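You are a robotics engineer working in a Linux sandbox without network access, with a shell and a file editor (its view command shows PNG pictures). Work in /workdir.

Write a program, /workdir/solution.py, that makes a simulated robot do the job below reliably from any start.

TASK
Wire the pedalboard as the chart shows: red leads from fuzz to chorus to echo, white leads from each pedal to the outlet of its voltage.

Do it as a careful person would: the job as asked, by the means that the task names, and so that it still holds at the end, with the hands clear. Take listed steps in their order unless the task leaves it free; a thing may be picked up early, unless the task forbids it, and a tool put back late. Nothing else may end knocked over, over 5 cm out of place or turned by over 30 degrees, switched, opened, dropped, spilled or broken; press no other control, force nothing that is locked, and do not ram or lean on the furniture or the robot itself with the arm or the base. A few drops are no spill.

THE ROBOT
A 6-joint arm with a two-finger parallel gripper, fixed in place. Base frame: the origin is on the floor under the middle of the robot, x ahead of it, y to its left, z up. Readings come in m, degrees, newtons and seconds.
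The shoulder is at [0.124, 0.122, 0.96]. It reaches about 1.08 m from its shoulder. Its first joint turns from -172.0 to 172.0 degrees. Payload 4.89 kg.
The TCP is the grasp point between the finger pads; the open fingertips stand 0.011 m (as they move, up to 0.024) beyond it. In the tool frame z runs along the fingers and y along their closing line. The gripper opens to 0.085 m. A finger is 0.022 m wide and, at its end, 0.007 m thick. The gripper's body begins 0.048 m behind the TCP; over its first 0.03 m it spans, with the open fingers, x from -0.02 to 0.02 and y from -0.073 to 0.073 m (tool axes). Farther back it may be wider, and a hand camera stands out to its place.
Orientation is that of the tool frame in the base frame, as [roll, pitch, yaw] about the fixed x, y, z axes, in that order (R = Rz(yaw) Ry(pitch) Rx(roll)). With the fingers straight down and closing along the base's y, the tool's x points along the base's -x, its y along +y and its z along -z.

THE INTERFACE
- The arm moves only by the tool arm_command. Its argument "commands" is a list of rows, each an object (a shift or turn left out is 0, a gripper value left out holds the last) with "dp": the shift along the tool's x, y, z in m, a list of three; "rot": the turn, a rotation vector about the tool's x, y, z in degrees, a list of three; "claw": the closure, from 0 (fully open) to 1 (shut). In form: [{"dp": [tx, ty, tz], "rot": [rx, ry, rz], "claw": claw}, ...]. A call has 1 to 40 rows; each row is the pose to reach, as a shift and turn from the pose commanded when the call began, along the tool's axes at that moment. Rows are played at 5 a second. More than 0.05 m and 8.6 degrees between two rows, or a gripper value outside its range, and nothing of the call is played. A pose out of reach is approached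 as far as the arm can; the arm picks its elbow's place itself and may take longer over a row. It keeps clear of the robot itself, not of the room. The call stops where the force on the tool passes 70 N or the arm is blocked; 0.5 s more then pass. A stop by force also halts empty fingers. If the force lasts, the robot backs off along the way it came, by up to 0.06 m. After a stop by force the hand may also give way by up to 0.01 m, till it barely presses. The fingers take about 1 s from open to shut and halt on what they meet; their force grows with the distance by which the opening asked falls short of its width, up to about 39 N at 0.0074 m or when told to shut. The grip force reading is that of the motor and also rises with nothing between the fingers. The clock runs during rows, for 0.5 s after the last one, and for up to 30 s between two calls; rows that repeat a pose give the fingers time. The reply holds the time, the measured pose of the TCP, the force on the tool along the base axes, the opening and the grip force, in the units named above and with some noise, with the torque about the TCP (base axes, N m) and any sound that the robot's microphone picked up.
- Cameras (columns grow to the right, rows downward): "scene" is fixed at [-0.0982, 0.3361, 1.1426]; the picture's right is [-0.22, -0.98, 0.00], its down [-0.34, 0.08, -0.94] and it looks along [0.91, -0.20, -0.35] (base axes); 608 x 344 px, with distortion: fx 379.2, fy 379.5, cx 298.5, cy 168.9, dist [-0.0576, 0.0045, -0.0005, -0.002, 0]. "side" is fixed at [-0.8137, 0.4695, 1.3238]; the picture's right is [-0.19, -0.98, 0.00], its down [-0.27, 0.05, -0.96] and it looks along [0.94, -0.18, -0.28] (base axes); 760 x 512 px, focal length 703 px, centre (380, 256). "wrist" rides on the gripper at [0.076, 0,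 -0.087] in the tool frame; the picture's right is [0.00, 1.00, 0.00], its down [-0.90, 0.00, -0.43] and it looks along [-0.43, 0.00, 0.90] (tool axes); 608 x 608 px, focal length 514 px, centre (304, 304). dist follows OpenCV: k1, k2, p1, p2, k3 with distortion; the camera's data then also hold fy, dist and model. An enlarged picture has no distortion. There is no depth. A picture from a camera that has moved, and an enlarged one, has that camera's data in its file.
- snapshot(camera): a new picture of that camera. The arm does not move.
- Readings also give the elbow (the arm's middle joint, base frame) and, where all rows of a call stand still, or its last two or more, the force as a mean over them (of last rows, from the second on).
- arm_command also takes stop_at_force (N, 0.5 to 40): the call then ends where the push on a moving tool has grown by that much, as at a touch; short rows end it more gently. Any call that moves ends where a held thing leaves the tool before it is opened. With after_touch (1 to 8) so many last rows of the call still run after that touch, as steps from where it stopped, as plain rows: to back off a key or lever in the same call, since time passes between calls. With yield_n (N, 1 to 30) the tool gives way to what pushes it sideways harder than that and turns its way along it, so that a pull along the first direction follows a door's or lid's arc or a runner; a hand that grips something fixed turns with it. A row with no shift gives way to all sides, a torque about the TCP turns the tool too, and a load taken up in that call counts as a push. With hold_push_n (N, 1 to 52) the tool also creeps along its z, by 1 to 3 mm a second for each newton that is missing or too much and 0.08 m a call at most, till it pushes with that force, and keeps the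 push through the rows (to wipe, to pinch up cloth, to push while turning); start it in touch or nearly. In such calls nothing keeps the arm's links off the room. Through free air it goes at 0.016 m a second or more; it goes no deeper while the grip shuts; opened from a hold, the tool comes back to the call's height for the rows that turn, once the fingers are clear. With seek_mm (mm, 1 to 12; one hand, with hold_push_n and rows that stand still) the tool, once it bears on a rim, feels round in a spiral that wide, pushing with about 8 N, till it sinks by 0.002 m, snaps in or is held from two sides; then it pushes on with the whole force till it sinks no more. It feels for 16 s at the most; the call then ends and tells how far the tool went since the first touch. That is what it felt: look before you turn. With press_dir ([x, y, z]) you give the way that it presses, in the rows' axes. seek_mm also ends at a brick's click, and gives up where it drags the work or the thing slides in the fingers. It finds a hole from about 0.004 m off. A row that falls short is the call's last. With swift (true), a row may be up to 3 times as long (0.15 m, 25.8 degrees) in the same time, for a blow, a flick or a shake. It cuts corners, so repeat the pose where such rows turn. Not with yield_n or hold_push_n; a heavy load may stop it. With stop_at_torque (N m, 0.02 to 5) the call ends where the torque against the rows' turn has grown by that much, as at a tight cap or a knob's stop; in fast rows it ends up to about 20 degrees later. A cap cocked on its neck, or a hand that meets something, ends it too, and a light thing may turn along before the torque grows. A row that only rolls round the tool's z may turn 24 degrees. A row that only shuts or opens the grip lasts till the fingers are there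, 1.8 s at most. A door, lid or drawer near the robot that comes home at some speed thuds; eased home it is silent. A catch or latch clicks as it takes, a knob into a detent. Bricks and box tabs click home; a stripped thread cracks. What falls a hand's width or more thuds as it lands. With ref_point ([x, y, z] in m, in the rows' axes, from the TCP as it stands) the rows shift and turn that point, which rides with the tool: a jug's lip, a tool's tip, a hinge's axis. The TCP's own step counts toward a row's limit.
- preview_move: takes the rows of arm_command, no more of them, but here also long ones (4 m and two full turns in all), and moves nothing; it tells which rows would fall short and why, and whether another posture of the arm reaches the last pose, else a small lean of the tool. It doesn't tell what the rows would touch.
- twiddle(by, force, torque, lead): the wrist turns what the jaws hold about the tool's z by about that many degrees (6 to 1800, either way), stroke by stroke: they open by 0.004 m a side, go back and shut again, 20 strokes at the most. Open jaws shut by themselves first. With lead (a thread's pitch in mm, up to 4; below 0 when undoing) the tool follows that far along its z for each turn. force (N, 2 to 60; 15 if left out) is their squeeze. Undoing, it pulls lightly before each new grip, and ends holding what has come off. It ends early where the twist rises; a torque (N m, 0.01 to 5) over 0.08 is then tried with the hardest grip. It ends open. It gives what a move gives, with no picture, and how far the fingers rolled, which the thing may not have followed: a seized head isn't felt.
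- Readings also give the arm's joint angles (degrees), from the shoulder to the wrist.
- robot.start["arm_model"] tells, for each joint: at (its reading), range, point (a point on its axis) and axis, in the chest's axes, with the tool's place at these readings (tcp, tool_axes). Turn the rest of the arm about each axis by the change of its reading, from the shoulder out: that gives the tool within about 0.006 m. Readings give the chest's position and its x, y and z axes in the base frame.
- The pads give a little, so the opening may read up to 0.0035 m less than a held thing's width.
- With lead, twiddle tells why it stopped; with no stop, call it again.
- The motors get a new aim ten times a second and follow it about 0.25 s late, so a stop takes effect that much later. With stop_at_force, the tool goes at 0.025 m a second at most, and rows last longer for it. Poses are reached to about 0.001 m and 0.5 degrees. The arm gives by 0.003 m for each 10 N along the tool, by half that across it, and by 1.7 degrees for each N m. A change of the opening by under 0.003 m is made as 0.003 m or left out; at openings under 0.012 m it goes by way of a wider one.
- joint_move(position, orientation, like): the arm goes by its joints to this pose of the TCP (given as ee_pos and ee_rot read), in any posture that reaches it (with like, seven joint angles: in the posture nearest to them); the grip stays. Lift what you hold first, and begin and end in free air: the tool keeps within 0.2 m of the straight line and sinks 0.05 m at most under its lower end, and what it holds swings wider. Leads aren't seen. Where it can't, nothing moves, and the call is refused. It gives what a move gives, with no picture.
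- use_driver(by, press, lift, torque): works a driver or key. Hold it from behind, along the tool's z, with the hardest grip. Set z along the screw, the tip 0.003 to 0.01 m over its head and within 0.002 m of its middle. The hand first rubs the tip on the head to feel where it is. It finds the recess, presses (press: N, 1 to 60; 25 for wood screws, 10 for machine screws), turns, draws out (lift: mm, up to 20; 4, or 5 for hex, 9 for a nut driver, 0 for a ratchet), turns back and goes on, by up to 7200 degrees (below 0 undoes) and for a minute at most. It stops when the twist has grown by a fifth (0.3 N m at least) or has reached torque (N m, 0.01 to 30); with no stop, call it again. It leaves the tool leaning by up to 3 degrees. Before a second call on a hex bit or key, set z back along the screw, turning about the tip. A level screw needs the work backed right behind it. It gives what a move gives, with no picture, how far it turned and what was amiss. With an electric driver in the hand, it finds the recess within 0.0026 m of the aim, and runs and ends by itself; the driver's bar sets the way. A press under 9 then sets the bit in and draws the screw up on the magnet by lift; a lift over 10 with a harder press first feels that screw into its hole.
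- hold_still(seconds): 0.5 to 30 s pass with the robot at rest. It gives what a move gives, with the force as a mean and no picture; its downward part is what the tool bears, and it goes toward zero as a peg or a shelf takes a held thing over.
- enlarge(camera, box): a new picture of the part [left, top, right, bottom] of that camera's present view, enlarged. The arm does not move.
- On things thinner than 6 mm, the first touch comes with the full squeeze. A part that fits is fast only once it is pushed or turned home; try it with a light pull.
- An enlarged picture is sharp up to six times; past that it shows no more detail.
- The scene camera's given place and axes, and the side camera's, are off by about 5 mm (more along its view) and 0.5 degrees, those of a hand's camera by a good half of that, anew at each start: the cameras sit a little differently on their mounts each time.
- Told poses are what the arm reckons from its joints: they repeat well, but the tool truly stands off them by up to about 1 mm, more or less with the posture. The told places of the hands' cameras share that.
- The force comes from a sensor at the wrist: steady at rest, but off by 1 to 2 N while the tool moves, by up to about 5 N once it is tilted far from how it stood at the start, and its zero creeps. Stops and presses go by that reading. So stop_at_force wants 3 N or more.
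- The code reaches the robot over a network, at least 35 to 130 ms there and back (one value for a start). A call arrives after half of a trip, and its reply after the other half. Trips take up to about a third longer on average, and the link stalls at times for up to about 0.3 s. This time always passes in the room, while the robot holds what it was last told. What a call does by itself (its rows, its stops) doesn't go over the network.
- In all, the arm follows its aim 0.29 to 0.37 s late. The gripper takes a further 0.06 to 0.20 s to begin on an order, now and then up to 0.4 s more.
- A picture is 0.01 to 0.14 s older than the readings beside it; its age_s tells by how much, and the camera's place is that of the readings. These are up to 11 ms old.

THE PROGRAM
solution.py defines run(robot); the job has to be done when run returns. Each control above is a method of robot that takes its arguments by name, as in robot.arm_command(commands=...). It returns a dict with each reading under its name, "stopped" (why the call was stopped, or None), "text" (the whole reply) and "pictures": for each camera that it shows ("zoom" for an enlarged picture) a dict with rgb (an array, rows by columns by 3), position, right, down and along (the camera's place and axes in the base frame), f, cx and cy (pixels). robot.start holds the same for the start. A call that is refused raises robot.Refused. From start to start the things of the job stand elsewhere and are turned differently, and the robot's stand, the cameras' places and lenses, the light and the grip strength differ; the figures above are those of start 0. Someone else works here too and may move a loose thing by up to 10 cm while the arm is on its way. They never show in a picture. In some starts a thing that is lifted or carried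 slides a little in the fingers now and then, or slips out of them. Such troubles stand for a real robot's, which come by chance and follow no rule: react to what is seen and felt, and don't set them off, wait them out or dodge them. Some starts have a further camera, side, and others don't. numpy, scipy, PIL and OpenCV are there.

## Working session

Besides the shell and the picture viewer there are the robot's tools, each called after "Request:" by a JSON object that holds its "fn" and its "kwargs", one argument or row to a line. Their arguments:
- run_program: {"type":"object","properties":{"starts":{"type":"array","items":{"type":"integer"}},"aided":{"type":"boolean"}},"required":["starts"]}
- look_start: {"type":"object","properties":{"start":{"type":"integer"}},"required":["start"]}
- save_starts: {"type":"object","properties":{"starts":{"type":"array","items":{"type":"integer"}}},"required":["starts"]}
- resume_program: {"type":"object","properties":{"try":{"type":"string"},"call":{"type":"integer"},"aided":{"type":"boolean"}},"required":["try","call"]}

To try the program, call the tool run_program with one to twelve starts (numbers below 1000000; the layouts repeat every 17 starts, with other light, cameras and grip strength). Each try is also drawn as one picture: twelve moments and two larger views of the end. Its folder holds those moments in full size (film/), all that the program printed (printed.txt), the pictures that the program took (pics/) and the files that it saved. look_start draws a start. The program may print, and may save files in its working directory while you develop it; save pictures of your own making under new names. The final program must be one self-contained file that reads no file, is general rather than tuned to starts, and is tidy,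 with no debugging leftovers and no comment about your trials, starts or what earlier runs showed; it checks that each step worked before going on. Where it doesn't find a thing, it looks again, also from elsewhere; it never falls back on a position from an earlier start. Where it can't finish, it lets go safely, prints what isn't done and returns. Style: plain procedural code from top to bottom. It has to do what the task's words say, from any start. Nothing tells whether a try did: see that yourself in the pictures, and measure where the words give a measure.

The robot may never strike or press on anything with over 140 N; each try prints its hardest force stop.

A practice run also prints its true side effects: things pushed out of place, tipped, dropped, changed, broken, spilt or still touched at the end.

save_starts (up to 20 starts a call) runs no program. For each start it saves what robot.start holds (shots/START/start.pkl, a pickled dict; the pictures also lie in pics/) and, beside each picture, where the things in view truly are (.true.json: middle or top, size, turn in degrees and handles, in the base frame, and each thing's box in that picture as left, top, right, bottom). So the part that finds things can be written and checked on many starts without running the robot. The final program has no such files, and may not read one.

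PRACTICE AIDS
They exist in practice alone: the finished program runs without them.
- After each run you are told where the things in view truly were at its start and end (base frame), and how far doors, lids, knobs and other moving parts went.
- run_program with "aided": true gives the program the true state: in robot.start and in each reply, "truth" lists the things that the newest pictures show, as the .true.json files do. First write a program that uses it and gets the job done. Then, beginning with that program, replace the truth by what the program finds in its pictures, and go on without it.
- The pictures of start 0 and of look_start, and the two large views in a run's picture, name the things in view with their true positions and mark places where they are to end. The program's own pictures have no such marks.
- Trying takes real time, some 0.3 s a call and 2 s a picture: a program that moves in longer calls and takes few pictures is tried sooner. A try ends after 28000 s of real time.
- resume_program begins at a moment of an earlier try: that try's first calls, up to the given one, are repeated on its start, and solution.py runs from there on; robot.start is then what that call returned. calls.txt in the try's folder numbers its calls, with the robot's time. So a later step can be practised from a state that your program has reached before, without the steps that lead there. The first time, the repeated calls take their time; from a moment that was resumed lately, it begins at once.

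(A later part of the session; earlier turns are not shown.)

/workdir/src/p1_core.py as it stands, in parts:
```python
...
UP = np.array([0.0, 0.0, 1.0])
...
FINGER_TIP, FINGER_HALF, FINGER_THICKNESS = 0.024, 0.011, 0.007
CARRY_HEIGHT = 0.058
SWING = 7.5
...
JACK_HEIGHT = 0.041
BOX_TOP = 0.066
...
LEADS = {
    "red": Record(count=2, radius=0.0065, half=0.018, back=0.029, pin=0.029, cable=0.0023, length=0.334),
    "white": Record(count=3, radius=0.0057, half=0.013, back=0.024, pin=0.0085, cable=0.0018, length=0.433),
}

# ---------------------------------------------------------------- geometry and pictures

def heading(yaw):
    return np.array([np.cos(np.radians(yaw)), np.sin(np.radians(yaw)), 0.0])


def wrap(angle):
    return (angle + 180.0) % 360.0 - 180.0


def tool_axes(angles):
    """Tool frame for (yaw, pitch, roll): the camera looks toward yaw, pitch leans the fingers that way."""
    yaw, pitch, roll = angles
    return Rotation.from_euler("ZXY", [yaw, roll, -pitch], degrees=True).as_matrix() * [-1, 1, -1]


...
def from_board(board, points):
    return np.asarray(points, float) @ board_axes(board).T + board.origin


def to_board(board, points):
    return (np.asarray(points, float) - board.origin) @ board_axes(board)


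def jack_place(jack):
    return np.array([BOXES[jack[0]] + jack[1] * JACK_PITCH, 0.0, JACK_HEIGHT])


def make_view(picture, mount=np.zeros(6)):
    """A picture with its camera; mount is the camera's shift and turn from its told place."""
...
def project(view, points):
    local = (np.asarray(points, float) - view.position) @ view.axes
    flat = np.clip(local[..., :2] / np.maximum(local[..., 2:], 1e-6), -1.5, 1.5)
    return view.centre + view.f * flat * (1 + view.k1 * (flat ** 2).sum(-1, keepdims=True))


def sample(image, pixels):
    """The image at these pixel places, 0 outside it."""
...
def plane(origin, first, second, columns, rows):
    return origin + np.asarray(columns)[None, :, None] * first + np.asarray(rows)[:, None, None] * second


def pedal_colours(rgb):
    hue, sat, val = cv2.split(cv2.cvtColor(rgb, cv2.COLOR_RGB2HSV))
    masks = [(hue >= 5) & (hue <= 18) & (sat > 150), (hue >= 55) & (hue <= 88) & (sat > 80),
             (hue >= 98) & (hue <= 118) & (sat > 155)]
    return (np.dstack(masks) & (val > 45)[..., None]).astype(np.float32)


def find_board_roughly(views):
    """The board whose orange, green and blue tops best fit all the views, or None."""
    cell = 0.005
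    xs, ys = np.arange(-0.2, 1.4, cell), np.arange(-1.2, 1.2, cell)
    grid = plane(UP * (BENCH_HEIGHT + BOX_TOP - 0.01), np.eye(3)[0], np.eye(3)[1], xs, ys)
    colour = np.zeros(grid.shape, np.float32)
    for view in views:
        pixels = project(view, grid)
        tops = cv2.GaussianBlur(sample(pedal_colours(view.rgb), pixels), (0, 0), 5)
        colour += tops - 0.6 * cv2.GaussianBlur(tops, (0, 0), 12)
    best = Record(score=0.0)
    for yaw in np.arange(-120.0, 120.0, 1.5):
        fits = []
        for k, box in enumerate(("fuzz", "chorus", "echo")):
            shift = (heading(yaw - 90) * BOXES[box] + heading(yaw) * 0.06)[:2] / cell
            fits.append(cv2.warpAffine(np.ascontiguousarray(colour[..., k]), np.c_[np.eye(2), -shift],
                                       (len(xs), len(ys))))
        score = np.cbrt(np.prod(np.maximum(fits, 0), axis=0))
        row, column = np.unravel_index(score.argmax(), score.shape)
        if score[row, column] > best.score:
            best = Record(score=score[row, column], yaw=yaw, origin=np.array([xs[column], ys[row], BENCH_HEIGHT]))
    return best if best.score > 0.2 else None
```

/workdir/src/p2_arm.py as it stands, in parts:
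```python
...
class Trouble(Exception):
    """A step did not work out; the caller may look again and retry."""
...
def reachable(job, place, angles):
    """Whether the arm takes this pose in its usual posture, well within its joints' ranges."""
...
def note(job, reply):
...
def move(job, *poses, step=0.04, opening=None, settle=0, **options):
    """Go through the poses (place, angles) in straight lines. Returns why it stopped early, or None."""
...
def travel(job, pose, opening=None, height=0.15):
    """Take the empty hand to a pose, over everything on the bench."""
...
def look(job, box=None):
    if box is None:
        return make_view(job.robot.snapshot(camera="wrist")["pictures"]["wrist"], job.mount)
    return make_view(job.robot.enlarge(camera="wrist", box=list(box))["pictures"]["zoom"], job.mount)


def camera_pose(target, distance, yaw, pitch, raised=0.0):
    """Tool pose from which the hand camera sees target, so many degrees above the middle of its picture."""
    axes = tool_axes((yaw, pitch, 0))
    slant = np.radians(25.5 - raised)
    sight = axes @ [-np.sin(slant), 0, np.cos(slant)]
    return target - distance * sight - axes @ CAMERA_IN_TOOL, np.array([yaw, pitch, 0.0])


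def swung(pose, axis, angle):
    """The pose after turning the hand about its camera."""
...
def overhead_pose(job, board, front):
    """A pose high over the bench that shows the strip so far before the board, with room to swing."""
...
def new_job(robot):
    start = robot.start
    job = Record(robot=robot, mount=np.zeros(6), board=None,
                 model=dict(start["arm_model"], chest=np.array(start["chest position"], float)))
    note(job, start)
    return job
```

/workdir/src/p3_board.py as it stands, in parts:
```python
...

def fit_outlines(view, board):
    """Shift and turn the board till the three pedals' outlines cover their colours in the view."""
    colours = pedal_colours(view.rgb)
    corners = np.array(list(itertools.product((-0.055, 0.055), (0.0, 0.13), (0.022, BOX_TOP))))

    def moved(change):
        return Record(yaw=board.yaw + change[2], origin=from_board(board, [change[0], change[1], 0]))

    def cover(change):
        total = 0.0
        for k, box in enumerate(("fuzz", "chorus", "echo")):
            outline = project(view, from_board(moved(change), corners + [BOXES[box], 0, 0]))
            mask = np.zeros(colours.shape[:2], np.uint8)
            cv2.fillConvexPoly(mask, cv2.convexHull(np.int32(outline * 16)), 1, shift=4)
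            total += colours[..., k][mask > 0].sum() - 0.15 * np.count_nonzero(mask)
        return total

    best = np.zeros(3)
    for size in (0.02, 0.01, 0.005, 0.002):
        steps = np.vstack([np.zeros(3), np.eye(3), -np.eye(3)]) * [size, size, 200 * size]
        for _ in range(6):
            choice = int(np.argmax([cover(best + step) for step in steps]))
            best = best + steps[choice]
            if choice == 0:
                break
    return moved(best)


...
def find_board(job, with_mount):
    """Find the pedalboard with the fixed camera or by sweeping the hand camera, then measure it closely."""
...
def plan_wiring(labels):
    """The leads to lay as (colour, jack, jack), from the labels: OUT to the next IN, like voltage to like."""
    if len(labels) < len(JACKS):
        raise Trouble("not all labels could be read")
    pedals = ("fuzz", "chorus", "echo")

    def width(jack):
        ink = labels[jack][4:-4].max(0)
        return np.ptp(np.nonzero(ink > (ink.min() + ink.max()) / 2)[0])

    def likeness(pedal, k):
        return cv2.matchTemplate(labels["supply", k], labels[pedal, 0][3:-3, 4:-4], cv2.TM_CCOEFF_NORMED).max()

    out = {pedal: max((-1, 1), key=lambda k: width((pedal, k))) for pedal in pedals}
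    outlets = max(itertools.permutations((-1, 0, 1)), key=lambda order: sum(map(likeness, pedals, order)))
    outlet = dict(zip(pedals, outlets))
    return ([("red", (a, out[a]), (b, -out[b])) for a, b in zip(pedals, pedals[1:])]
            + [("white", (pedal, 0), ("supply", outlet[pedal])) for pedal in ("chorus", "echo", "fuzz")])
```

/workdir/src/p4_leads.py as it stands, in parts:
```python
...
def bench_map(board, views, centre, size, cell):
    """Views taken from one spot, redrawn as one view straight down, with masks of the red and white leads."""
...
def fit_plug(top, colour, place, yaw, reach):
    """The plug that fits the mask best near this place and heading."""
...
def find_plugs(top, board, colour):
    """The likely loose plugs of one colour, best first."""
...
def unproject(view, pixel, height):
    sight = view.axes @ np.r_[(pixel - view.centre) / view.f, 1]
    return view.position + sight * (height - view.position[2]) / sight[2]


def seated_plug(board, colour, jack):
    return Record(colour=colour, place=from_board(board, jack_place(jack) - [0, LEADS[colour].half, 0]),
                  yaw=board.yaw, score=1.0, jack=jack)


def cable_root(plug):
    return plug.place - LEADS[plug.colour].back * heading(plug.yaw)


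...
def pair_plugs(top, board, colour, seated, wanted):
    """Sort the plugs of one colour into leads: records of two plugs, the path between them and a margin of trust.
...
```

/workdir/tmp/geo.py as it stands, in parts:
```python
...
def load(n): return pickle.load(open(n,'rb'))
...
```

```bash
cd /workdir; sed -i 's/length=0.334)/length=0.333)/; s/length=0.433)/length=0.431)/' src/p1_core.py
cat > src/p5_look.py <<'E'


# ---------------------------------------------------------------- looking

def zoom(job, left, top, size):
    """An enlarged square of the hand camera's view, given in shares of the picture's width."""
    width = job.robot.start["pictures"]["wrist"]["rgb"].shape[1]
    return look(job, [round(share * width) for share in (left, top, left + size, top + size)])


def survey(job):
    """Map the bench before the board from above; find the board anew if it has been moved."""
    for _ in range(3):
        board, views = job.board, []
        pose = overhead_pose(job, board, 0.16)
        for angle, left in ((SWING, 0.375), (-SWING, 0.0)):
            travel(job, swung(pose, heading(board.yaw), angle), opening=0.085)
            views.append(zoom(job, left, 0.05, 0.625))
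        seen = fit_outlines(views, board)
        if np.linalg.norm(seen.origin - board.origin) < 0.012 and abs(seen.yaw - board.yaw) < 2.5:
            break
        print("the pedalboard has been moved")
        find_board(job, False)
    return bench_map(board, views, from_board(board, [0, -0.11, 0]), np.array([1.0, 0.44]), 0.0007)


def close_look(job, place, yaw):
    """Map a hand's breadth round this place from close above."""
    bearing = np.degrees(np.arctan2(place[1], place[0]))
    for facing, pitch in itertools.product((yaw, bearing), (-8, 2, 12, 22, 32)):
        pose = camera_pose(place, 0.24, facing, pitch, 12)
        if reachable(job, *pose):
            travel(job, pose, opening=0.04)
            view = zoom(job, 0.25, 0.07, 0.5)
            centre = unproject(view, project(view, place), job.board.origin[2])
            return bench_map(job.board, [view], centre, np.array([0.16, 0.16]), 0.00035)
    raise Trouble("no close view is within reach")


def seat_gap(top, board, colour, jack):
    """How far the plug in this jack stands out from home, or None where no plug shows in it."""
    home, inward = seated_plug(board, colour, jack), heading(board.yaw)
    fits = [fit_plug(top, colour, home.place - out * inward, board.yaw, 0.002)
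            for out in np.arange(0, LEADS[colour].pin + 0.003, 0.005)]
    best = max(fits, key=lambda plug: plug.score)
    aside, along, _ = to_board(board, best.place) - to_board(board, home.place)
    return -along if best.score > 0.55 and abs(aside) < 0.005 else None


def far_jack(wire, jack):
    return wire.jacks[1 - wire.jacks.index(jack)]


def turning(path):
    """By how many degrees a cable turns left along its path."""
    steps = np.diff(path, axis=0)
    yaws = np.degrees(np.unwrap(np.arctan2(steps[:, 1], steps[:, 0])))
    return yaws[-1] - yaws[0]


def loose_ends(job, top, wire):
    """The ways to go on with this wire: which loose plug might go into which of its jacks.

    Each has the cable's path from that plug on, and a heading counted in the turns that leave the cable uncurled."""
    board, colour = job.board, wire.colour
    open_wires = [other for other in job.wires if other.colour == colour and not set(other.jacks) <= set(job.seated)]
    dangling = [seated_plug(board, colour, jack) for other in open_wires for jack in other.jacks if jack in job.seated]
    anchor = next((jack for jack in wire.jacks if jack in job.seated), None)
    ends = []
    for lead in pair_plugs(top, board, colour, dangling, len(open_wires)):
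        if lead.plugs[0].jack != anchor:
            continue
        for plug, other, path in ((*lead.plugs, lead.path), (*lead.plugs[::-1], lead.path[::-1])):
            found = plug is not None
            if not found:
                ahead = path[0] - path[min(5, len(path) - 1)]
                yaw = np.degrees(np.arctan2(ahead[1], ahead[0]))
                plug = Record(colour=colour, place=path[0] + 0.05 * heading(yaw), yaw=yaw, jack=None)
            for jack in wire.jacks:
                if jack == anchor or plug.jack:
                    continue
                bend = 180 * np.sign(jack_place(far_jack(wire, jack))[0] - jack_place(jack)[0])
                spare = turning(path) - bend
                natural = spare if anchor else spare / 2
                turn = natural + wrap(board.yaw - plug.yaw - natural)
                ends.append(Record(colour=colour, place=plug.place, yaw=board.yaw - turn, jack=jack, other=other,
                                   found=found, path=path, margin=lead.margin,
                                   winding=abs(turn) + abs(turn - spare)))
    return ends
E
cat > src/p6_hand.py <<'E'


# ---------------------------------------------------------------- grips

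def solids(job):
    """Points along the edges of what the hand must keep off: frame, boxes, knobs, chart and seated plugs."""
    points = []
    for half, front, back, height in ((0.292, 0, 0.15, 0.022), (0.27, 0, 0.13, BOX_TOP), (0.255, 0.03, 0.11, 0.084),
                                      (0.33, 0.15, 0.2, 0.03), (0.33, 0.15, 0.2, 0.12), (0.33, 0.15, 0.2, 0.2)):
        points += [(x, front, height) for x in np.arange(-half, half, 0.005)]
        points += [(x, y, height) for x in (-half, half) for y in np.arange(front, back, 0.005)]
    for jack, colour in job.seated.items():
        points += [jack_place(jack) + [x, -y, 0.004] for x in (-0.005, 0.005)
                   for y in np.arange(0, LEADS[colour].half + LEADS[colour].back + 0.01, 0.005)]
    return from_board(job.board, points)


def hand_fits(job, place, angles, opening):
    """Whether the hand keeps clear at this pose, and the arm reaches both it and the air above it."""
    x, y, z = ((solids(job) - place) @ tool_axes(angles)).T
    up = FINGER_TIP - z
    wide = opening / 2 + np.interp(up, [0, 0.02, 0.037, 0.05, 0.09], [0.01, 0.017, 0.019, 0.035, 0.059])
    deep = np.interp(up, [0.037, 0.045, 0.09, 0.1], [0.014, 0.023, 0.023, 0.045])
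    fingers = (up > -0.004) & (np.abs(y) < wide) & (np.abs(x) < deep)
    camera = (up > 0.082) & (np.abs(y) < 0.05) & (x > 0) & (x < 0.11)
    return not np.any(fingers | camera) and reachable(job, place, angles) and reachable(job, place + 0.12 * UP, angles)


def tip_depth(pitch):
    """How far the lowest corner of the fingers lies under the TCP."""
    return FINGER_TIP * np.cos(np.radians(pitch)) + FINGER_HALF * abs(np.sin(np.radians(pitch)))


def grip_pose(job, spot, yaw, pitch):
    """The pose in which the fingers stand on the bench with their middle line through this spot."""
    angles = np.array([yaw, pitch, 0.0])
    along = tool_axes(angles)[:, 2]
    return spot + along * (job.board.origin[2] + tip_depth(pitch) - spot[2]) / along[2], angles


def jaws_free(top, spot, yaw, radius, opening):
    """Whether nothing lies where the open fingers come down on both sides of this spot."""
    side = np.arange(radius + 0.0008 + 2 * top.cell, opening / 2 + FINGER_THICKNESS + 0.001, 0.0005)
    grid = plane(spot, heading(yaw), heading(yaw + 90), np.arange(-0.0125, 0.0126, 0.0005), np.r_[-side, side])
    return sample(top.clutter, project(top, grid)).sum() * 0.0005 ** 2 < 4e-6


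def spoilt(job, place):
    return any(np.linalg.norm((place - other)[:2]) < 0.012 for other in job.spoilt)


def plug_grip(job, top, end):
    """A grip on the plug's body with which it can be set into its jack, or None. Without a map it ignores cables."""
    lead = LEADS[end.colour]
    if not end.found or spoilt(job, end.place):
        return None
    jack = seated_plug(job.board, end.colour, end.jack)
    for pitch in (3, 11, 19, 27):
        at_jack, angles = grip_pose(job, jack.place * [1, 1, 0] + end.place * UP, jack.yaw, pitch)
        if not reachable(job, at_jack + (JACK_HEIGHT + 0.01) * UP + 0.01 * heading(jack.yaw), angles):
            continue
        for play, along in itertools.product((0.011, 0.006), np.arange(lead.half - 0.016, 0.003 - lead.half, -0.003)):
            spot, opening = end.place + along * heading(end.yaw), 2 * lead.radius + play
            pose = grip_pose(job, spot, end.yaw, pitch)
            if (top is None or jaws_free(top, spot, end.yaw, lead.radius, opening)) and hand_fits(job, *pose, opening):
                return Record(pose=pose, opening=opening, width=2 * lead.radius, spot=spot)
    return None


def cable_grip(job, top, end):
    """A grip on a free stretch of the cable, as near to this end as may be, or None."""
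    lead, path = LEADS[end.colour], end.path
    choices = sorted(itertools.product(range(4, len(path) - 3), (0, 12, 24), (0.022, 0.014)),
                     key=lambda choice: choice[0] + choice[1] / 3 - 800 * choice[2])
    for index, pitch, opening in choices:
        spot, ahead = path[index], path[index - 3] - path[index + 3]
        bearing = np.degrees(np.arctan2(spot[1], spot[0]))
        yaw = bearing + wrap(2 * (np.degrees(np.arctan2(ahead[1], ahead[0])) - bearing)) / 2
        pose = grip_pose(job, spot, yaw, pitch)
        if (spot[2] < job.board.origin[2] + 0.008 and not spoilt(job, spot)
                and jaws_free(top, spot, yaw, lead.cable + 0.0005, opening) and hand_fits(job, *pose, opening)):
            return Record(pose=pose, opening=opening, width=2 * lead.cable, spot=spot)
    return None


def take(job, grip):
    """Feel for the bench with the open fingers and close them. Returns the bench's height as felt."""
    place, angles = grip.pose
    travel(job, (place + 0.06 * UP, angles), opening=grip.opening)
    job.spoilt.append(grip.spot)
    if move(job, (place + 0.008 * UP, angles), settle=1, stop_at_force=6):
        raise Trouble("the fingers met something over the bench")
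    touched = move(job, (place - 0.005 * UP, angles), step=0.002, stop_at_force=4)
    level = job.place[2]
    if not touched or level > place[2] + 0.0024:
        raise Trouble("the fingers did not come down on the bare bench")
    move(job, (np.r_[place[:2], level + 0.0008], angles))
    note(job, job.robot.arm_command(commands=[{"claw": 1.0}] * 3))
    job.held = grip.width
    check_hold(job)
    job.spoilt.pop()
    return level - tip_depth(angles[1])


def check_hold(job):
    if not job.held - 0.0025 < job.reply["grip_width"] < job.held + 0.0012 or job.reply["grip_width"] < 0.001:
        raise Trouble("the fingers do not hold what they should")


def release(job):
    """Open the fingers a little and draw them up."""
    note(job, job.robot.arm_command(commands=[{"claw": 1 - (job.reply["grip_width"] + 0.011) / 0.085}] * 2))
    job.held = None
    move(job, (job.place + 0.05 * UP, job.angles), stop_at_force=8)


def lay_down(job):
    """Lower what the fingers hold till they meet the bench, and let go of it."""
    floor = job.board.origin[2] + tip_depth(job.angles[1])
    if job.place[2] > floor + 0.002:
        move(job, (np.r_[job.place[:2], floor + 0.001], job.angles), step=0.005, stop_at_force=5)
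    release(job)


def carry(job, end, place, angles, margin):
    """Draw what was just gripped back and up from under other cables, and bring it over place."""
    board = job.board
    level = board.origin[2] + CARRY_HEIGHT + tip_depth(angles[1])
    start = job.place
    for back in (0.05, 0.025, 0.0):
        lifted = np.r_[(start - back * heading(end.yaw))[:2], level]
        if all(hand_fits(job, start + share * (lifted - start), job.angles, job.held + 0.008) for share in (0.3, 0.6, 1)):
            break
    ways = [(lifted, job.angles)]
    near = to_board(board, lifted)[1] + margin
    if near > 0:
        ways.append((lifted - near * heading(board.yaw), job.angles))
    if move(job, *ways, (np.r_[place[:2], level], angles), step=0.02, stop_at_force=7):
        raise Trouble("the lead was held back or lost on the way")
    check_hold(job)


# ---------------------------------------------------------------- moving a plug into the open

def open_spots(job, top, end):
    """Places and turns for this plug on a free part of the bench, best first."""
    lead, board = LEADS[end.colour], job.board
    others = np.uint8(top.clutter)
    outline = np.vstack([end.place + (lead.half + lead.pin) * heading(end.yaw), cable_root(end)])
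    for line, width in ((outline, 2 * lead.radius), (end.path, 2 * lead.cable)):
        cv2.polylines(others, [np.int32(project(top, line))], False, 0, int((width + 0.004) / top.cell))
    room = cv2.distanceTransform(1 - others, cv2.DIST_L2, 3) * top.cell
    xs, ys, turns = np.mgrid[-0.32:0.33:0.015, -0.175:-0.07:0.0125, -75:76:15].reshape(3, -1)
    places = from_board(board, np.c_[xs, ys, np.full(len(xs), lead.radius)])
    aheads = np.array([heading(end.yaw + turn) for turn in turns])
    axis = places[:, None] + np.linspace(-lead.back, lead.half + lead.pin, 7)[:, None] * aheads[:, None]
    clear = (sample(room, project(top, axis)) + [0.008, 0.004, 0, 0, 0, 0.004, 0.008]).min(1)
    costs = (np.linalg.norm(places - end.place, axis=1) + 0.0006 * np.abs(turns) - 10 * np.minimum(clear, 0.03)
             + 0.003 * np.maximum(np.abs(end.yaw + turns - board.yaw) - 100, 0)
             + 3 * np.maximum(np.hypot(places[:, 0], places[:, 1]) - 0.88, 0))
    for place in job.spoilt + [end.place]:
        costs += 0.3 * (np.linalg.norm((places - place)[:, :2], axis=1) < 0.03)
    if end.other is not None and end.other.jack:
        costs += 10 * np.maximum(np.linalg.norm(axis[:, 0] - cable_root(end.other), axis=1) - 0.85 * lead.length, 0)
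    return [(places[index], turns[index]) for index in np.argsort(costs)[:600]]


def open_pose(job, top, end, pose):
    """Where the hand, gripping this end in this pose, should lay it down."""
    for place, turn in open_spots(job, top, end):
        shift = Rotation.from_euler("z", turn, degrees=True).apply(pose[0] - end.place)
        target = np.r_[(place + shift)[:2], pose[0][2]], pose[1] + [turn, 0, 0]
        x, y, _ = to_board(job.board, target[0])
        if abs(x) < 0.35 and -0.2 < y < -0.06 and hand_fits(job, *target, 0.024):
            return target
    raise Trouble("there is no free place to lay the plug")


def shift_lead(job, top, end):
    """Take the lead by its cable and lay the plug that can't be gripped in the open."""
    grip = cable_grip(job, top, end)
    if grip is None:
        raise Trouble("the lead can't be gripped anywhere")
    job.spoilt.append(grip.spot)
    target = open_pose(job, top, end, grip.pose)
    take(job, grip)
    carry(job, end, *target, 0.06)
    lay_down(job)


# ---------------------------------------------------------------- plugging in

def push_home(job, **options):
    """Push the held plug into the board's face. Returns whether it was heard to snap in."""
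    way = (job.axes.T @ heading(job.board.yaw)).tolist()
    reply = note(job, job.robot.arm_command(commands=[{}] * 10, hold_push_n=22, press_dir=way, **options))
    return "snap" in reply["text"]


def plug_in(job, top, end, grip):
    """Pick the plug up, bring it before its jack and push it home."""
    lead, board, inward = LEADS[end.colour], job.board, heading(job.board.yaw)
    bench = take(job, grip)
    offset = job.axes.T @ (np.r_[end.place[:2], bench + lead.radius] - job.place) * [1, 0, 1]
    angles = np.array([board.yaw, grip.pose[1][1], 0])
    home = seated_plug(board, end.colour, end.jack).place - tool_axes(angles) @ offset
    before = home - (lead.pin + 0.012) * inward
    carry(job, end, before - 0.006 * inward, angles, lead.pin + lead.half + 0.02)
    for rise in (0.0, -0.004, 0.004):
        if move(job, (before + rise * UP, angles), step=0.01, settle=2, stop_at_force=7):
            break
        move(job, (home + rise * UP + 0.003 * inward, angles), step=0.002, stop_at_force=5)
        snapped = "snap" in job.reply["text"] or push_home(job, seek_mm=4)
        check_hold(job)
        if snapped or (home - job.place) @ inward < 0.4 * lead.pin:
            job.seated[end.jack] = end.colour
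            if snapped:
                job.snapped.add(end.jack)
            return release(job)
        move(job, (job.place - (job.place - before) @ inward * inward, job.angles), step=0.005, stop_at_force=25)
    place, angles = open_pose(job, top, end, grip.pose)
    move(job, (job.place - 0.01 * inward + 0.02 * UP, job.angles), (place + CARRY_HEIGHT * UP, angles),
         step=0.02, stop_at_force=7)
    raise Trouble("the plug did not go into its jack")


def press_again(job, jack, gap):
    """Grip a plug that stands out of its jack and push it home."""
    lead, board = LEADS[job.seated[jack]], job.board
    spot = from_board(board, jack_place(jack) - [0, max(gap, 0) + 0.018, JACK_HEIGHT - lead.radius])
    poses = [grip_pose(job, spot, board.yaw, pitch) for pitch in (3, 11, 19, 27)]
    poses = [(place + (JACK_HEIGHT - lead.radius) * UP, angles) for place, angles in poses]
    place, angles = next((pose for pose in poses if reachable(job, pose[0] + 0.03 * heading(board.yaw), pose[1])), poses[-1])
    travel(job, (place + 0.04 * UP, angles), opening=2 * lead.radius + 0.011)
    if move(job, (place, angles), step=0.004, stop_at_force=5):
        raise Trouble("the fingers met something beside the plug")
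    note(job, job.robot.arm_command(commands=[{"claw": 1.0}] * 3))
    if job.reply["grip_width"] > lead.radius:
        push_home(job)
        job.snapped.add(jack)
    else:
        del job.seated[jack]
    release(job)
E
cat > src/p7_run.py <<'E'


# ---------------------------------------------------------------- the job

def check_seats(job, top, closely):
    """See that the plugs set so far are in and home, and mend one that isn't. Returns whether all were."""
    for jack, colour in sorted(job.seated.items(), key=lambda item: jack_place(item[0])[0]):
        gap = seat_gap(top, job.board, colour, jack)
        if closely or gap is None or gap > 0.004 or jack not in job.snapped:
            view = close_look(job, seated_plug(job.board, colour, jack).place, job.board.yaw)
            gap = seat_gap(view, job.board, colour, jack)
            if gap is None:
                print(f"the plug has left jack {jack}")
                del job.seated[jack]
                job.snapped.discard(jack)
            elif gap > 0.002 or jack not in job.snapped:
                press_again(job, jack, gap)
            else:
                continue
            return False
    return True


def effort(job, top, end):
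    """How little this plug suits as the next one: far from its jack, wound up, hemmed in or doubtful."""
    board = job.board
    way = np.linalg.norm(end.place - from_board(board, jack_place(end.jack)))
    outward = -to_board(board, end.path)[:, 1].mean()
    return (way + 2 * outward + 0.001 * end.winding + 0.4 * (plug_grip(job, top, end) is None)
            + 0.3 * (end.margin < 15) + 1.0 * (end.other is None) + 2.0 * (not end.found))


def next_plug(job, top, wire):
    """Set one more plug of this wire into its jack, or else move it to where that can be done."""
    ends = loose_ends(job, top, wire)
    if not ends:
        raise Trouble(f"no loose {wire.colour} lead is to be seen")
    end = min(ends, key=lambda end: effort(job, top, end))
    doubtful = end.other is not None and end.other.jack and end.margin < 10 and end.jack not in job.doubted
    if doubtful:
        job.doubted.add(end.jack)
    elif plug_grip(job, None, end):
        view = close_look(job, end.place, end.yaw)
        plug = next((plug for plug in find_plugs(view, job.board, end.colour)
                     if np.linalg.norm(plug.place - end.place) < 0.01 and abs(wrap(plug.yaw - end.yaw)) < 25), None)
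        if plug is None:
            job.spoilt.append(end.place)
            raise Trouble("the plug is not where it seemed to be")
        end.place, end.yaw = plug.place, end.yaw + wrap(plug.yaw - end.yaw)
        grip = plug_grip(job, view, end)
        if grip:
            return plug_in(job, top, end, grip)
    shift_lead(job, top, end)


def wire_board(job):
    """Go on plug by plug, from a fresh look each time, till every lead is seen to be home."""
    for _ in range(50):
        try:
            top = survey(job)
            wire = next((wire for wire in job.wires if not set(wire.jacks) <= set(job.seated)), None)
            if check_seats(job, top, closely=wire is None):
                if wire is None:
                    return True
                next_plug(job, top, wire)
        except Trouble as trouble:
            print(trouble)
            if job.held:
                lay_down(job)
    return False


def run(robot):
    job = new_job(robot)
    try:
        job.wires = plan_wiring(find_board(job, True))
        done = wire_board(job)
        travel(job, overhead_pose(job, job.board, 0.16), opening=0.085)
    except (Trouble, robot.Refused) as trouble:
        print(trouble)
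        done = False
        if job.held:
            lay_down(job)
    if done:
        print("The pedalboard is wired.")
    else:
        left = [wire.jacks for wire in job.wires if not set(wire.jacks) <= set(job.seated)]
        print("Not done:", left or "the wiring as a whole has not been confirmed")
E
python3 - <<'E'
s=open('/workdir/src/p2_arm.py').read()
s=s.replace("job = Record(robot=robot, mount=np.zeros(6), board=None,\n","job = Record(robot=robot, mount=np.zeros(6), board=None, wires=[], seated={}, snapped=set(), doubted=set(),\n                 spoilt=[], held=None,")
s=s.replace("held=None,                 model=","held=None, model=")
open('/workdir/src/p2_arm.py','w').write(s)
s=open('/workdir/src/p3_board.py').read()
s=s.replace('''def fit_outlines(view, board):
    """Shift and turn the board till the three pedals' outlines cover their colours in the view."""
    colours = pedal_colours(view.rgb)
''','''def fit_outlines(views, board):
    """Shift and turn the board till the three pedals' outlines cover their colours in the views."""
    pictures = [(view, pedal_colours(view.rgb)) for view in views]
''')
s=s.replace('''        for k, box in enumerate(("fuzz", "chorus", "echo")):
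            outline''','''        for (view, colours), (k, box) in itertools.product(pictures, enumerate(("fuzz", "chorus", "echo"))):
            outline''')
s=s.replace("fit_outlines(view, board)\n","fit_outlines([view], board)\n")
s=s.replace('''    """The leads to lay as (colour, jack, jack), from''','''    """The wires to lay, each a colour and two jacks, from''')
s=s.replace('''    return ([("red", (a, out[a]), (b, -out[b])) for a, b in zip(pedals, pedals[1:])]
            + [("white", (pedal, 0), ("supply", outlet[pedal])) for pedal in ("chorus", "echo", "fuzz")])''','''    return ([Record(colour="red", jacks=[(a, out[a]), (b, -out[b])]) for a, b in zip(pedals, pedals[1:])]
            + [Record(colour="white", jacks=[(pedal, 0), ("supply", outlet[pedal])]) for pedal in pedals[::-1]])''')
open('/workdir/src/p3_board.py','w').write(s)
E
tail -8 src/p2_arm.py
cat > tmp/dev.py <<'E'


# ---- development logging
import pickle as _pk, time as _time
_log = []
def _tb(job, p): return np.round(to_board(job.board, p) * 1000).astype(int).tolist()
def _wrap(name, before=None, after=None):
    real = globals()[name]
    def spy(*a, **k):
        if before: before(*a, **k)
        r = real(*a, **k)
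        if after: after(r, *a, **k)
        return r
    globals()[name] = spy
_n = [0]
def _save(name, top, ends=(), job=None):
    im = top.rgb.copy()
    for e in ends:
        cv2.polylines(im, [np.int32(project(top, e.path))], False, (0, 0, 255), 1)
        cv2.arrowedLine(im, tuple(np.int32(project(top, e.place))), tuple(np.int32(project(top, e.place + 0.04 * heading(e.yaw)))), (0, 255, 0), 1)
    cv2.imwrite(f'{_n[0]:02d}{name}.jpg', im[:, :, ::-1])
def _bm(r, board, views, centre, size, cell):
    r.args = ((board.origin, board.yaw), [dict(v.picture) for v in views], centre, size, cell)
_wrap('bench_map', after=_bm)
def _sv(r, job):
    _n[0] += 1
    print(f'--- round {_n[0]} t={job.reply["time_s"]}')
    _save('s', r)
    _pk.dump(dict(args=r.args, mount=job.mount, seated=dict(job.seated), wires=[(w.colour, w.jacks) for w in job.wires], model=job.model, spoilt=list(job.spoilt), snapped=set(job.snapped), truth=job.reply.get('truth')), open(f'{_n[0]:02d}s.pkl', 'wb'))
_wrap('survey', after=_sv)
def _cl(r, job, place, yaw):
    _n.append(0); _save(f'c{len(_n)}', r); _pk.dump(dict(args=r.args, mount=job.mount), open(f'{_n[0]:02d}c{len(_n)}.pkl', 'wb'))
_wrap('close_look', after=_cl)
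def _le(r, job, top, wire):
    _save('s', top, r)
    print('  ends', wire.jacks, [(_tb(job, e.place)[:2], round(e.yaw - job.board.yaw), e.found, round(e.margin)) for e in r if e.jack == r[0].jack])
_wrap('loose_ends', after=_le)
_gaps = []
def _sg(r, top, board, colour, jack): _gaps.append(None if r is None else round(r * 1000, 1))
_wrap('seat_gap', after=_sg)
def _cs(r, job, top, closely): print('  gaps', [g if g is None else float(g) for g in _gaps]); _gaps.clear()
_wrap('check_seats', after=_cs)
def _fo(r, views, board):
    if len(views) > 1 and np.linalg.norm(r.origin - board.origin) > 0.005: print('  outline', (to_board(board, r.origin) * 1000).round(1), round(r.yaw - board.yaw, 1))
_wrap('fit_outlines', after=_fo)
_wrap('plug_in', before=lambda job, top, end, grip: print('  PLUG', end.colour, _tb(job, end.place), round(end.yaw - job.board.yaw), '->', end.jack, 'pitch', grip.pose[1][1], 'open', round(grip.opening, 4), 'along', round(1000 * (grip.spot - end.place) @ heading(end.yaw))))
_wrap('shift_lead', before=lambda job, top, end: print('  SHIFT', end.colour, _tb(job, end.place), round(end.yaw - job.board.yaw)))
_wrap('open_pose', after=lambda r, job, top, end, pose: print('   from', _tb(job, pose[0]), pose[1].round(), 'to', _tb(job, r[0]), r[1].round()))
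_wrap('take', after=lambda r, job, grip: print('   bench', round(1000 * (r - job.board.origin[2]), 1), 'width', job.reply['grip_width'], job.reply['grip_force']))
_wrap('press_again', before=lambda job, jack, gap: print('  PRESS', jack, gap))
def _nt(r, job, reply):
    heard = [l for l in reply.get('text', '').split('\n') if l.startswith('heard') or 'since the first' in l]
    st = reply.get('stopped')
    _log.append(f"{reply['time_s']} {_tb(job, job.place) if job.board else ''} {job.angles.round(1)} F{reply['force']} w{reply['grip_width']} {heard} {st}")
    open('moves.txt', 'a').write(_log[-1] + '\n')
    if heard or (st and job.held): print('    ', reply['time_s'], (to_board(job.board, job.place) * 1000).round(1), job.angles.round(1), 'w', reply['grip_width'], heard, (st or '')[:75])
_wrap('note', after=_nt)
def _ca(r, job, *a):
    _n.append(0); cv2.imwrite(f'{_n[0]:02d}h{len(_n)}.jpg', look(job).rgb[:, :, ::-1])
_wrap('carry', after=_ca)
E
cat > build.sh <<'E'
#!/bin/bash
cd /workdir; cat src/p[1-9]_*.py > solution.py; [ "$1" = dev ] && cat tmp/dev.py >> solution.py; python3 -c "import ast;ast.parse(open('solution.py').read())"; wc -l solution.py
E
chmod +x build.sh; ./build.sh dev
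cat > tmp/t7.py <<'E'
import sys,pickle,time,glob
exec(''.join(open(f).read() for f in sorted(glob.glob('src/p*.py'))))
st=pickle.load(open('shots/0/start.pkl','rb'))
for r in sorted(glob.glob('runs/008_*'),key=lambda s:int(s.split('start')[1])):
    d=pickle.load(open(r+'/data.pkl','rb'))
    st=pickle.load(open(f"shots/{r.split('start')[1]}/start.pkl",'rb'))
    job=new_job(Record(start=st))
    job.board=b=Record(origin=d['board'][0]-[0,0,0.001],yaw=d['board'][1]); job.wires=plan_wiring(d['labels'])
    views=[make_view(p,d['mount']) for p in d['pan']]
    t=time.time()
    s=fit_outlines(views,b); print(r,(to_board(b,s.origin)*1000).round(1),round(s.yaw-b.yaw,1),round(time.time()-t,1))
    top=bench_map(b,views,from_board(b,[0,-0.11,0]),np.array([1.0,0.44]),0.0007)
    for w in (job.wires[0],job.wires[2]):
        t=time.time();ends=loose_ends(job,top,w);t1=time.time()
        E=[effort(job,top,e) for e in ends];t2=time.time()
        print('  ',[((to_board(b,e.place)[:2]*1000).round().astype(int).tolist(),e.jack[0],round(e.yaw-b.yaw),round(e.winding),round(float(c),2)) for c,e in sorted(zip(E,ends),key=lambda z:z[0])[:2]],'nogrip',sum(plug_grip(job,top,e) is None for e in ends if e.winding<200),round(t1-t,1),round(t2-t1,1))
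        for e in ends:
            if e.winding<200 and plug_grip(job,top,e) is None:
                t=time.time();g=cable_grip(job,top,e);p=open_pose(job,top,e,g.pose)
                print('      shift',(to_board(b,e.place)*1000).round(),(to_board(b,g.spot)*1000).round(),g.pose[1].round(),g.opening,(to_board(b,p[0])*1000).round(),p[1].round(),round(time.time()-t,1))
E
python3 tmp/t7.py
```

```text
def new_job(robot):
    start = robot.start
    job = Record(robot=robot, mount=np.zeros(6), board=None, wires=[], seated={}, snapped=set(), doubted=set(),
                 spoilt=[], held=None, model=dict(start["arm_model"], chest=np.array(start["chest position"], float)))
    note(job, start)
    return job
1108 solution.py
runs/008_start0 [0. 0. 0.] 0.0 0.0
   [([-181, -67], 'fuzz', 94, 180, 0.36), ([-62, -102], 'fuzz', 93, 180, 0.52)] nogrip 1 1.5 0.2
      shift [202. -34.   6.] [  3. -52.   2.] [-27.  12.   0.] 0.022 [  31. -144.   26.] [-27.  12.   0.] 0.1
   [([184, -110], 'echo', -84, 186, 0.57), ([-121, -181], 'supply', 93, 183, 0.71)] nogrip 1 3.4 0.1
      shift [ 154. -173.    6.] [ -58. -199.    2.] [-38.   0.   0.] 0.022 [ -67. -163.   24.] [-38.   0.   0.] 0.1
runs/008_start1 [-0.  2.  0.] 0.0 0.0
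   [([-147, -81], 'fuzz', 85, 177, 0.47), ([194, -75], 'chorus', -94, 183, 0.48)] nogrip 1 1.5 0.2
      shift [-189.  -41.    6.] [-89. -54.   2.] [-49.   0.   0.] 0.014 [-145.  -88.   24.] [-49.   0.   0.] 0.1
   [([-157, -115], 'supply', 84, 190, 0.68), ([291, -170], 'echo', -94, 177, 0.68)] nogrip 2 3.2 0.1
      shift [-177. -153.    6.] [ -99. -165.    2.] [-46.   0.   0.] 0.014 [-122. -186.   24.] [-46.   0.   0.] 0.0
      shift [ 177. -201.    6.] [  62. -170.    2.] [-61.   0.   0.] 0.014 [  90. -106.   24.] [-61.   0.   0.] 0.1
runs/008_start3 [0. 0. 0.] 0.0 0.0
   [([176, -76], 'chorus', -104, 195, 0.45), ([343, -59], 'chorus', -92, 177, 0.59)] nogrip 2 2.1 0.3Traceback (most recent call last):
  File "/workdir/tmp/t7.py", line 19, in <module>
    t=time.time();g=cable_grip(job,top,e);p=open_pose(job,top,e,g.pose)
                                                                ^^^^^^
AttributeError: 'NoneType' object has no attribute 'pose'
```

```bash
cd /workdir; python3 - <<'E'
s=open('src/p6_hand.py').read()
s=s.replace("x, y, z = ((solids(job) - place) @ tool_axes(angles)).T","x, y, z = ((job.solids - place) @ tool_axes(angles)).T")
old=s[s.index("def tip_depth"):s.index("def jaws_free")]
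new='''def tip_depth(angles, opening=0.0):
    """How far the lowest corner of the fingers lies under the TCP."""
    return np.abs(tool_axes(angles)[2]) @ [FINGER_HALF, opening / 2 + FINGER_THICKNESS, FINGER_TIP]


def grip_pose(job, spot, angles, opening=0.0):
    """The pose in which the fingers stand on the bench with their middle line through this spot."""
    along = tool_axes(angles)[:, 2]
    level = job.board.origin[2] + tip_depth(angles, opening)
    return spot + along * (level - spot[2]) / along[2], np.array(angles, float)


'''
s=s.replace(old,new)
s=s.replace("grip_pose(job, jack.place * [1, 1, 0] + end.place * UP, jack.yaw, pitch)","grip_pose(job, jack.place * [1, 1, 0] + end.place * UP, (jack.yaw, pitch, 0))")
s=s.replace("pose = grip_pose(job, spot, end.yaw, pitch)","pose = grip_pose(job, spot, (end.yaw, pitch, 0))")
s=s.replace("return Record(pose=pose, opening=opening, width=2 * lead.radius, spot=spot)","return Record(pose=pose, opening=opening, width=2 * lead.radius, spot=spot, bare=True)")
old=s[s.index("def cable_grip"):s.index("def take")]
new='''def spare_grip(job, top, end):
    """Any grip that will move this end, on the plug or on the cable near it, leaning off the board if need be."""
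    lead, path = LEADS[end.colour], end.path
    spots = [(0, end.place, heading(end.yaw), lead.radius, True), (40, end.place, heading(end.yaw), lead.radius, False)]
    spots = spots * end.found + [(index, path[index], path[index - 3] - path[index + 3], lead.cable, True)
                                 for index in range(4, len(path) - 3)]
    leans = itertools.product((0, 12, 24), (0, 10, -10, 18, -18, 25, -25), (0.014, 0.007))
    choices = sorted(itertools.product(spots, leans), key=lambda pair: pair[0][0] + np.abs(pair[1]) @ [0.3, 0.6, -900])
    for (_, spot, ahead, radius, bare), (pitch, roll, play) in choices:
        opening = max(2 * radius + play, 0.013)
        bearing = np.degrees(np.arctan2(spot[1], spot[0]))
        yaw = bearing + wrap(2 * (np.degrees(np.arctan2(ahead[1], ahead[0])) - bearing)) / 2
        if (opening / 2 + FINGER_THICKNESS) * np.sin(np.radians(abs(roll))) > radius + 0.0006:
            continue
        if spot[2] > job.board.origin[2] + 0.008 or spoilt(job, spot):
            continue
        pose = grip_pose(job, spot, (yaw, pitch, roll), opening)
        if (not bare or jaws_free(top, spot, yaw, radius, opening)) and hand_fits(job, *pose, opening):
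            return Record(pose=pose, opening=opening, width=2 * radius, spot=spot, bare=bare)
    return None


'''
s=s.replace(old,new)
s=s.replace("if not touched or level > place[2] + 0.0024:","if not touched or (grip.bare and level > place[2] + 0.0024):")
s=s.replace("return level - tip_depth(angles[1])","return level - tip_depth(angles, grip.opening)")
s=s.replace("tip_depth(job.angles[1])","tip_depth(job.angles, job.held)").replace("tip_depth(angles[1])","tip_depth(angles)")
s=s.replace("target = np.r_[(place + shift)[:2], pose[0][2]], pose[1] + [turn, 0, 0]","target = np.r_[(place + shift)[:2], pose[0][2]], pose[1] * [1, 1, 0] + [turn, 0, 0]")
s=s.replace("grip = cable_grip(job, top, end)","grip = spare_grip(job, top, end)")
s=s.replace('"""Take the lead by its cable and lay the plug that can\'t be gripped in the open."""','"""Take the lead as best may be and lay this end in the open."""')
s=s.replace("10 * np.minimum(clear, 0.03)","10 * np.minimum(clear, 0.025)")
s=s.replace("poses = [grip_pose(job, spot, board.yaw, pitch) for","poses = [grip_pose(job, spot, (board.yaw, pitch, 0)) for")
# a spare grip's spot stays spoilt only if taking it fails
s=s.replace('''    job.spoilt.append(grip.spot)
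    target = open_pose''','''    target = open_pose''')
s=s.replace('''    raise Trouble("there is no free place to lay the plug")''','''    return None''')
s=s.replace('''    grip = spare_grip(job, top, end)
    if grip is None:
        raise Trouble("the lead can't be gripped anywhere")
    target = open_pose(job, top, end, grip.pose)
''','''    grip = spare_grip(job, top, end)
    target = grip and open_pose(job, top, end, grip.pose)
    if not target:
        job.spoilt.append(grip.spot if grip else end.place)
        raise Trouble("the lead can't be moved from where it lies")
''')
s=s.replace("place, angles = open_pose(job, top, end, grip.pose)\n","place, angles = open_pose(job, top, end, grip.pose) or grip.pose\n")
open('src/p6_hand.py','w').write(s)
s=open('src/p7_run.py').read()
s=s.replace("way + 2 * outward + 0.001 * end.winding + 0.4 * (plug_grip(job, top, end) is None)\n","way + 6 * outward + 0.001 * end.winding + 0.2 * (plug_grip(job, top, end) is None)\n")
s=s.replace("+ 0.3 * (end.margin < 15) + 1.0 * (end.other is None) + 2.0 * (not end.found))","+ 0.3 * spoilt(job, end.place) + 0.1 * (end.margin < 15) + 1.0 * (end.other is None) + 2.0 * (not end.found))")
s=s.replace("    ends = loose_ends(job, top, wire)\n","    ends, job.solids = loose_ends(job, top, wire), solids(job)\n")
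open('src/p7_run.py','w').write(s)
s=open('tmp/t7.py').read()
s=s.replace("cable_grip","spare_grip").replace("    for w in (job","    job.solids=solids(job)\n    for w in (job").replace("g.opening,","round(g.opening,4),g.bare,")
open('tmp/t7.py','w').write(s)
s=open('tmp/dev.py').read()
s=s.replace("after=lambda r, job, top, end, pose: print(","after=lambda r, job, top, end, pose: r and print(")
open('tmp/dev.py','w').write(s)
E
python3 tmp/t7.py
```

```text
runs/008_start0 [0. 0. 0.] 0.0 0.0
   [([-181, -67], 'fuzz', 94, 180, 0.56), ([202, -34], 'chorus', -84, 180, 0.86)] nogrip 1 1.5 0.2
      shift [202. -34.   6.] [202. -34.   6.] [-42.   0.  18.] 0.027 True [ 236. -132.   29.] [-42.   0.   0.] 0.0
   [([184, -110], 'echo', -84, 186, 1.11), ([-287, -159], 'supply', 95, 186, 1.26)] nogrip 1 3.5 0.1
      shift [ 154. -173.    6.] [ 154. -173.    6.] [-41.   0.   0.] 0.0254 False [ 145. -137.   24.] [-41.   0.   0.] 0.1
runs/008_start1 [-0.  2.  0.] 0.0 0.0
   [([194, -75], 'chorus', -94, 183, 0.71), ([-189, -41], 'fuzz', 84, 183, 0.79)] nogrip 1 1.7 0.2
      shift [-189.  -41.    6.] [-144.  -46.    4.] [-46.   0.  10.] 0.0186 True [-201.  -83.   26.] [-46.   0.   0.] 0.1
   [([291, -170], 'echo', -94, 177, 1.31), ([-288, -115], 'supply', 79, 180, 1.36)] nogrip 2 4.1 0.1
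      shift [-177. -153.    6.] [-103. -164.    2.] [-46.   0.   0.] 0.013 True [ -81. -186.   24.] [-46.   0.   0.] 0.1
      shift [ 177. -201.    6.] [ 177. -201.    6.] [-50.   0.   0.] 0.0254 False [ 205. -138.   24.] [-50.   0.   0.] 0.1
runs/008_start3 [0. 0. 0.] 0.0 0.0
   [([176, -76], 'chorus', -104, 195, 0.62), ([-205, -38], 'fuzz', 89, 195, 0.72)] nogrip 2 2.0 0.2
      shift [-205.  -38.    6.] [-158.  -38.    2.] [-45.   0.  10.] 0.0186 True [-154.  -79.   26.] [-45.   0.   0.] 0.0
      shift [-39. -26.   6.] [161. -46.   2.] [-38.   0.  10.] 0.0186 True [135. -99.  26.] [-38.   0.   0.] 0.2
   [([-286, -127], 'supply', 92, 180, 1.15), ([310, -122], 'echo', -85, 180, 1.19)] nogrip 1 3.4 0.1
      shift [ 188. -111.    6.] [ 128. -113.    2.] [-46.   0.   0.] 0.0176 True [ 130. -164.   24.] [-46.   0.   0.] 0.0
runs/008_start4 [ 0. -2.  0.] 0.4 0.1
   [([-175, -65], 'fuzz', 94, 177, 0.54), ([339, -71], 'chorus', -91, 171, 0.84)] nogrip 2 1.5 0.2
      shift [208. -34.   6.] [208. -34.   6.] [-42.   0.  18.] 0.027 True [ 206. -145.   29.] [-42.   0.   0.] 0.0
      shift [-40. -20.   6.] [ 82. -61.   2.] [-68.   0.   0.] 0.0186 True [138. -96.  24.] [-53.   0.   0.] 0.1
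   [([-119, -124], 'supply', 92, 183, 1.01), ([355, -107], 'echo', -88, 183, 1.06)] nogrip 1 3.1 0.1
      shift [ 212. -181.    6.] [ 212. -181.    6.] [-40.   0.   0.] 0.0184 True [ 205. -150.   24.] [-40.   0.   0.] 0.0
runs/008_start7 [0. 0. 0.] 0.0 0.0
   [([-244, -56], 'fuzz', 87, 171, 0.59), ([140, -30], 'chorus', -79, 171, 0.81)] nogrip 1 1.6 0.1
      shift [140. -30.   6.] [ 96. -38.   4.] [-40.  12.  10.] 0.0186 True [  81. -138.   28.] [-40.  12.   0.] 0.1
   [([290, -60], 'echo', -84, 147, 0.77), ([-163, -76], 'supply', 62, 147, 0.99)] nogrip 2 3.6 0.1
      shift [ 198. -174.    6.] [ 116. -160.    2.] [-61.   0.   0.] 0.0176 True [  92. -124.   24.] [-61.   0.   0.] 0.1
      shift [-163.  -76.    6.] [ -73. -118.    2.] [-61.   0.   0.] 0.0176 True [ -95. -141.   24.] [-61.   0.   0.] 0.1
runs/008_start9 [0. 0. 0.] 0.0 0.0
   [([-207, -90], 'fuzz', 93, 186, 0.74), ([-71, -115], 'fuzz', 97, 189, 0.88)] nogrip 1 1.6 0.1
      shift [176. -64.   6.] [110. -64.   2.] [-49.   0.   0.] 0.0186 True [ 109. -162.   24.] [-49.   0.   0.] 0.0
   [([379, -140], 'echo', -100, 189, 0.97), ([-88, -50], 'supply', 83, 189, 1.01)] nogrip 2 3.7 0.1
      shift [ 253. -128.    6.] [ 210. -129.    2.] [-47.   0.   0.] 0.0176 True [ 176. -139.   24.] [-47.   0.   0.] 0.0
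      shift [-88. -50.   6.] [-88. -50.   6.] [-53.   0.  10.] 0.0254 True [-155. -116.   27.] [-53.   0.   0.] 0.0
runs/008_start10 [-0.  2.  0.] -0.4 0.1
   [([30, -62], 'chorus', -104, 180, 0.35), ([-343, 30], 'fuzz', 75, 180, 0.65)] nogrip 2 1.5 0.1
      shift [-119.  -92.    6.] [-119.  -92.    6.] [-47.   0.   0.] 0.027 False [ -80. -112.   24.] [-47.   0.   0.] 0.2
      shift [-343.   30.    6.] [-343.   30.    6.] [122.   0. -10.] 0.027 True [-321.  -79.   27.] [122.   0.   0.] 0.0
   [([169, -156], 'echo', -110, 186, 0.89), ([-287, -37], 'supply', 75, 186, 1.15)] nogrip 1 3.8 0.1
      shift [-287.  -37.    6.] [-287.  -37.    6.] [122.  12. -10.] 0.0254 True [-286.  -80.   29.] [122.  12.   0.] 0.1
runs/008_start12 [-0.  2.  0.] 0.0 0.0
   [([-153, -71], 'fuzz', 89, 180, 0.69), ([-251, -31], 'fuzz', 85, 180, 0.73)] nogrip 2 1.7 0.1
      shift [-251.  -31.    6.] [-251.  -31.    6.] [-46.   0.  18.] 0.027 True [-246. -120.   29.] [-46.   0.   0.] 0.1
      shift [133. -53.   6.] [ 71. -50.   2.] [-48.   0.  10.] 0.013 True [  53. -151.   26.] [-48.   0.   0.] 0.1
   [([162, -122], 'echo', -96, 183, 0.91), ([-309, -76], 'supply', 84, 183, 1.02)] nogrip 0 3.5 0.1
runs/008_start13 [0. 0. 0.] 0.0 0.0
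   [([-316, -64], 'fuzz', 88, 180, 0.75), ([68, -75], 'chorus', -91, 180, 0.88)] nogrip 1 1.7 0.1
      shift [ 68. -75.   6.] [ -0. -69.   2.] [-48.   0.   0.] 0.0186 True [  92. -119.   24.] [-48.   0.   0.] 0.0
   [([106, -37], 'echo', -63, 146, 1.07), ([230, -155], 'echo', -90, 177, 1.24)] nogrip 1 3.2 0.2
      shift [-195. -180.    6.] [-103. -186.    2.] [-49.   0.   0.] 0.0176 True [ -94. -118.   24.] [-49.   0.   0.] 0.1
runs/008_start15 [-0. -2.  0.] 0.0 0.0
   [([-229, -52], 'fuzz', 89, 180, 0.78), ([-174, -95], 'fuzz', 91, 180, 0.82)] nogrip 3 1.6 0.2
      shift [210. -83.   6.] [150. -83.   2.] [-51.   0.   0.] 0.0186 True [ 144. -150.   24.] [-51.   0.   0.] 0.0
      shift [155. -54.   6.] [155. -54.   6.] [-47.   0.  10.] 0.027 True [ 160. -154.   27.] [-47.   0.   0.] 0.0
      shift [-229.  -52.    6.] [-229.  -52.    6.] [-48.   0.  10.] 0.027 True [-260.  -79.   27.] [-48.   0.   0.] 0.0
   [([326, -80], 'echo', -80, 177, 1.12), ([255, -116], 'echo', -84, 183, 1.12)] nogrip 2 3.8 0.1
      shift [-128. -174.    6.] [  51. -166.    2.] [-24.   0.   0.] 0.0176 True [  53. -117.   24.] [-24.   0.   0.] 0.1
      shift [-215. -164.    6.] [-171. -160.    2.] [-44.   0.   0.] 0.0176 True [-201. -171.   24.] [-44.   0.   0.] 0.0
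```

```bash
cd /workdir; ./build.sh dev
```

```text
1114 solution.py
```

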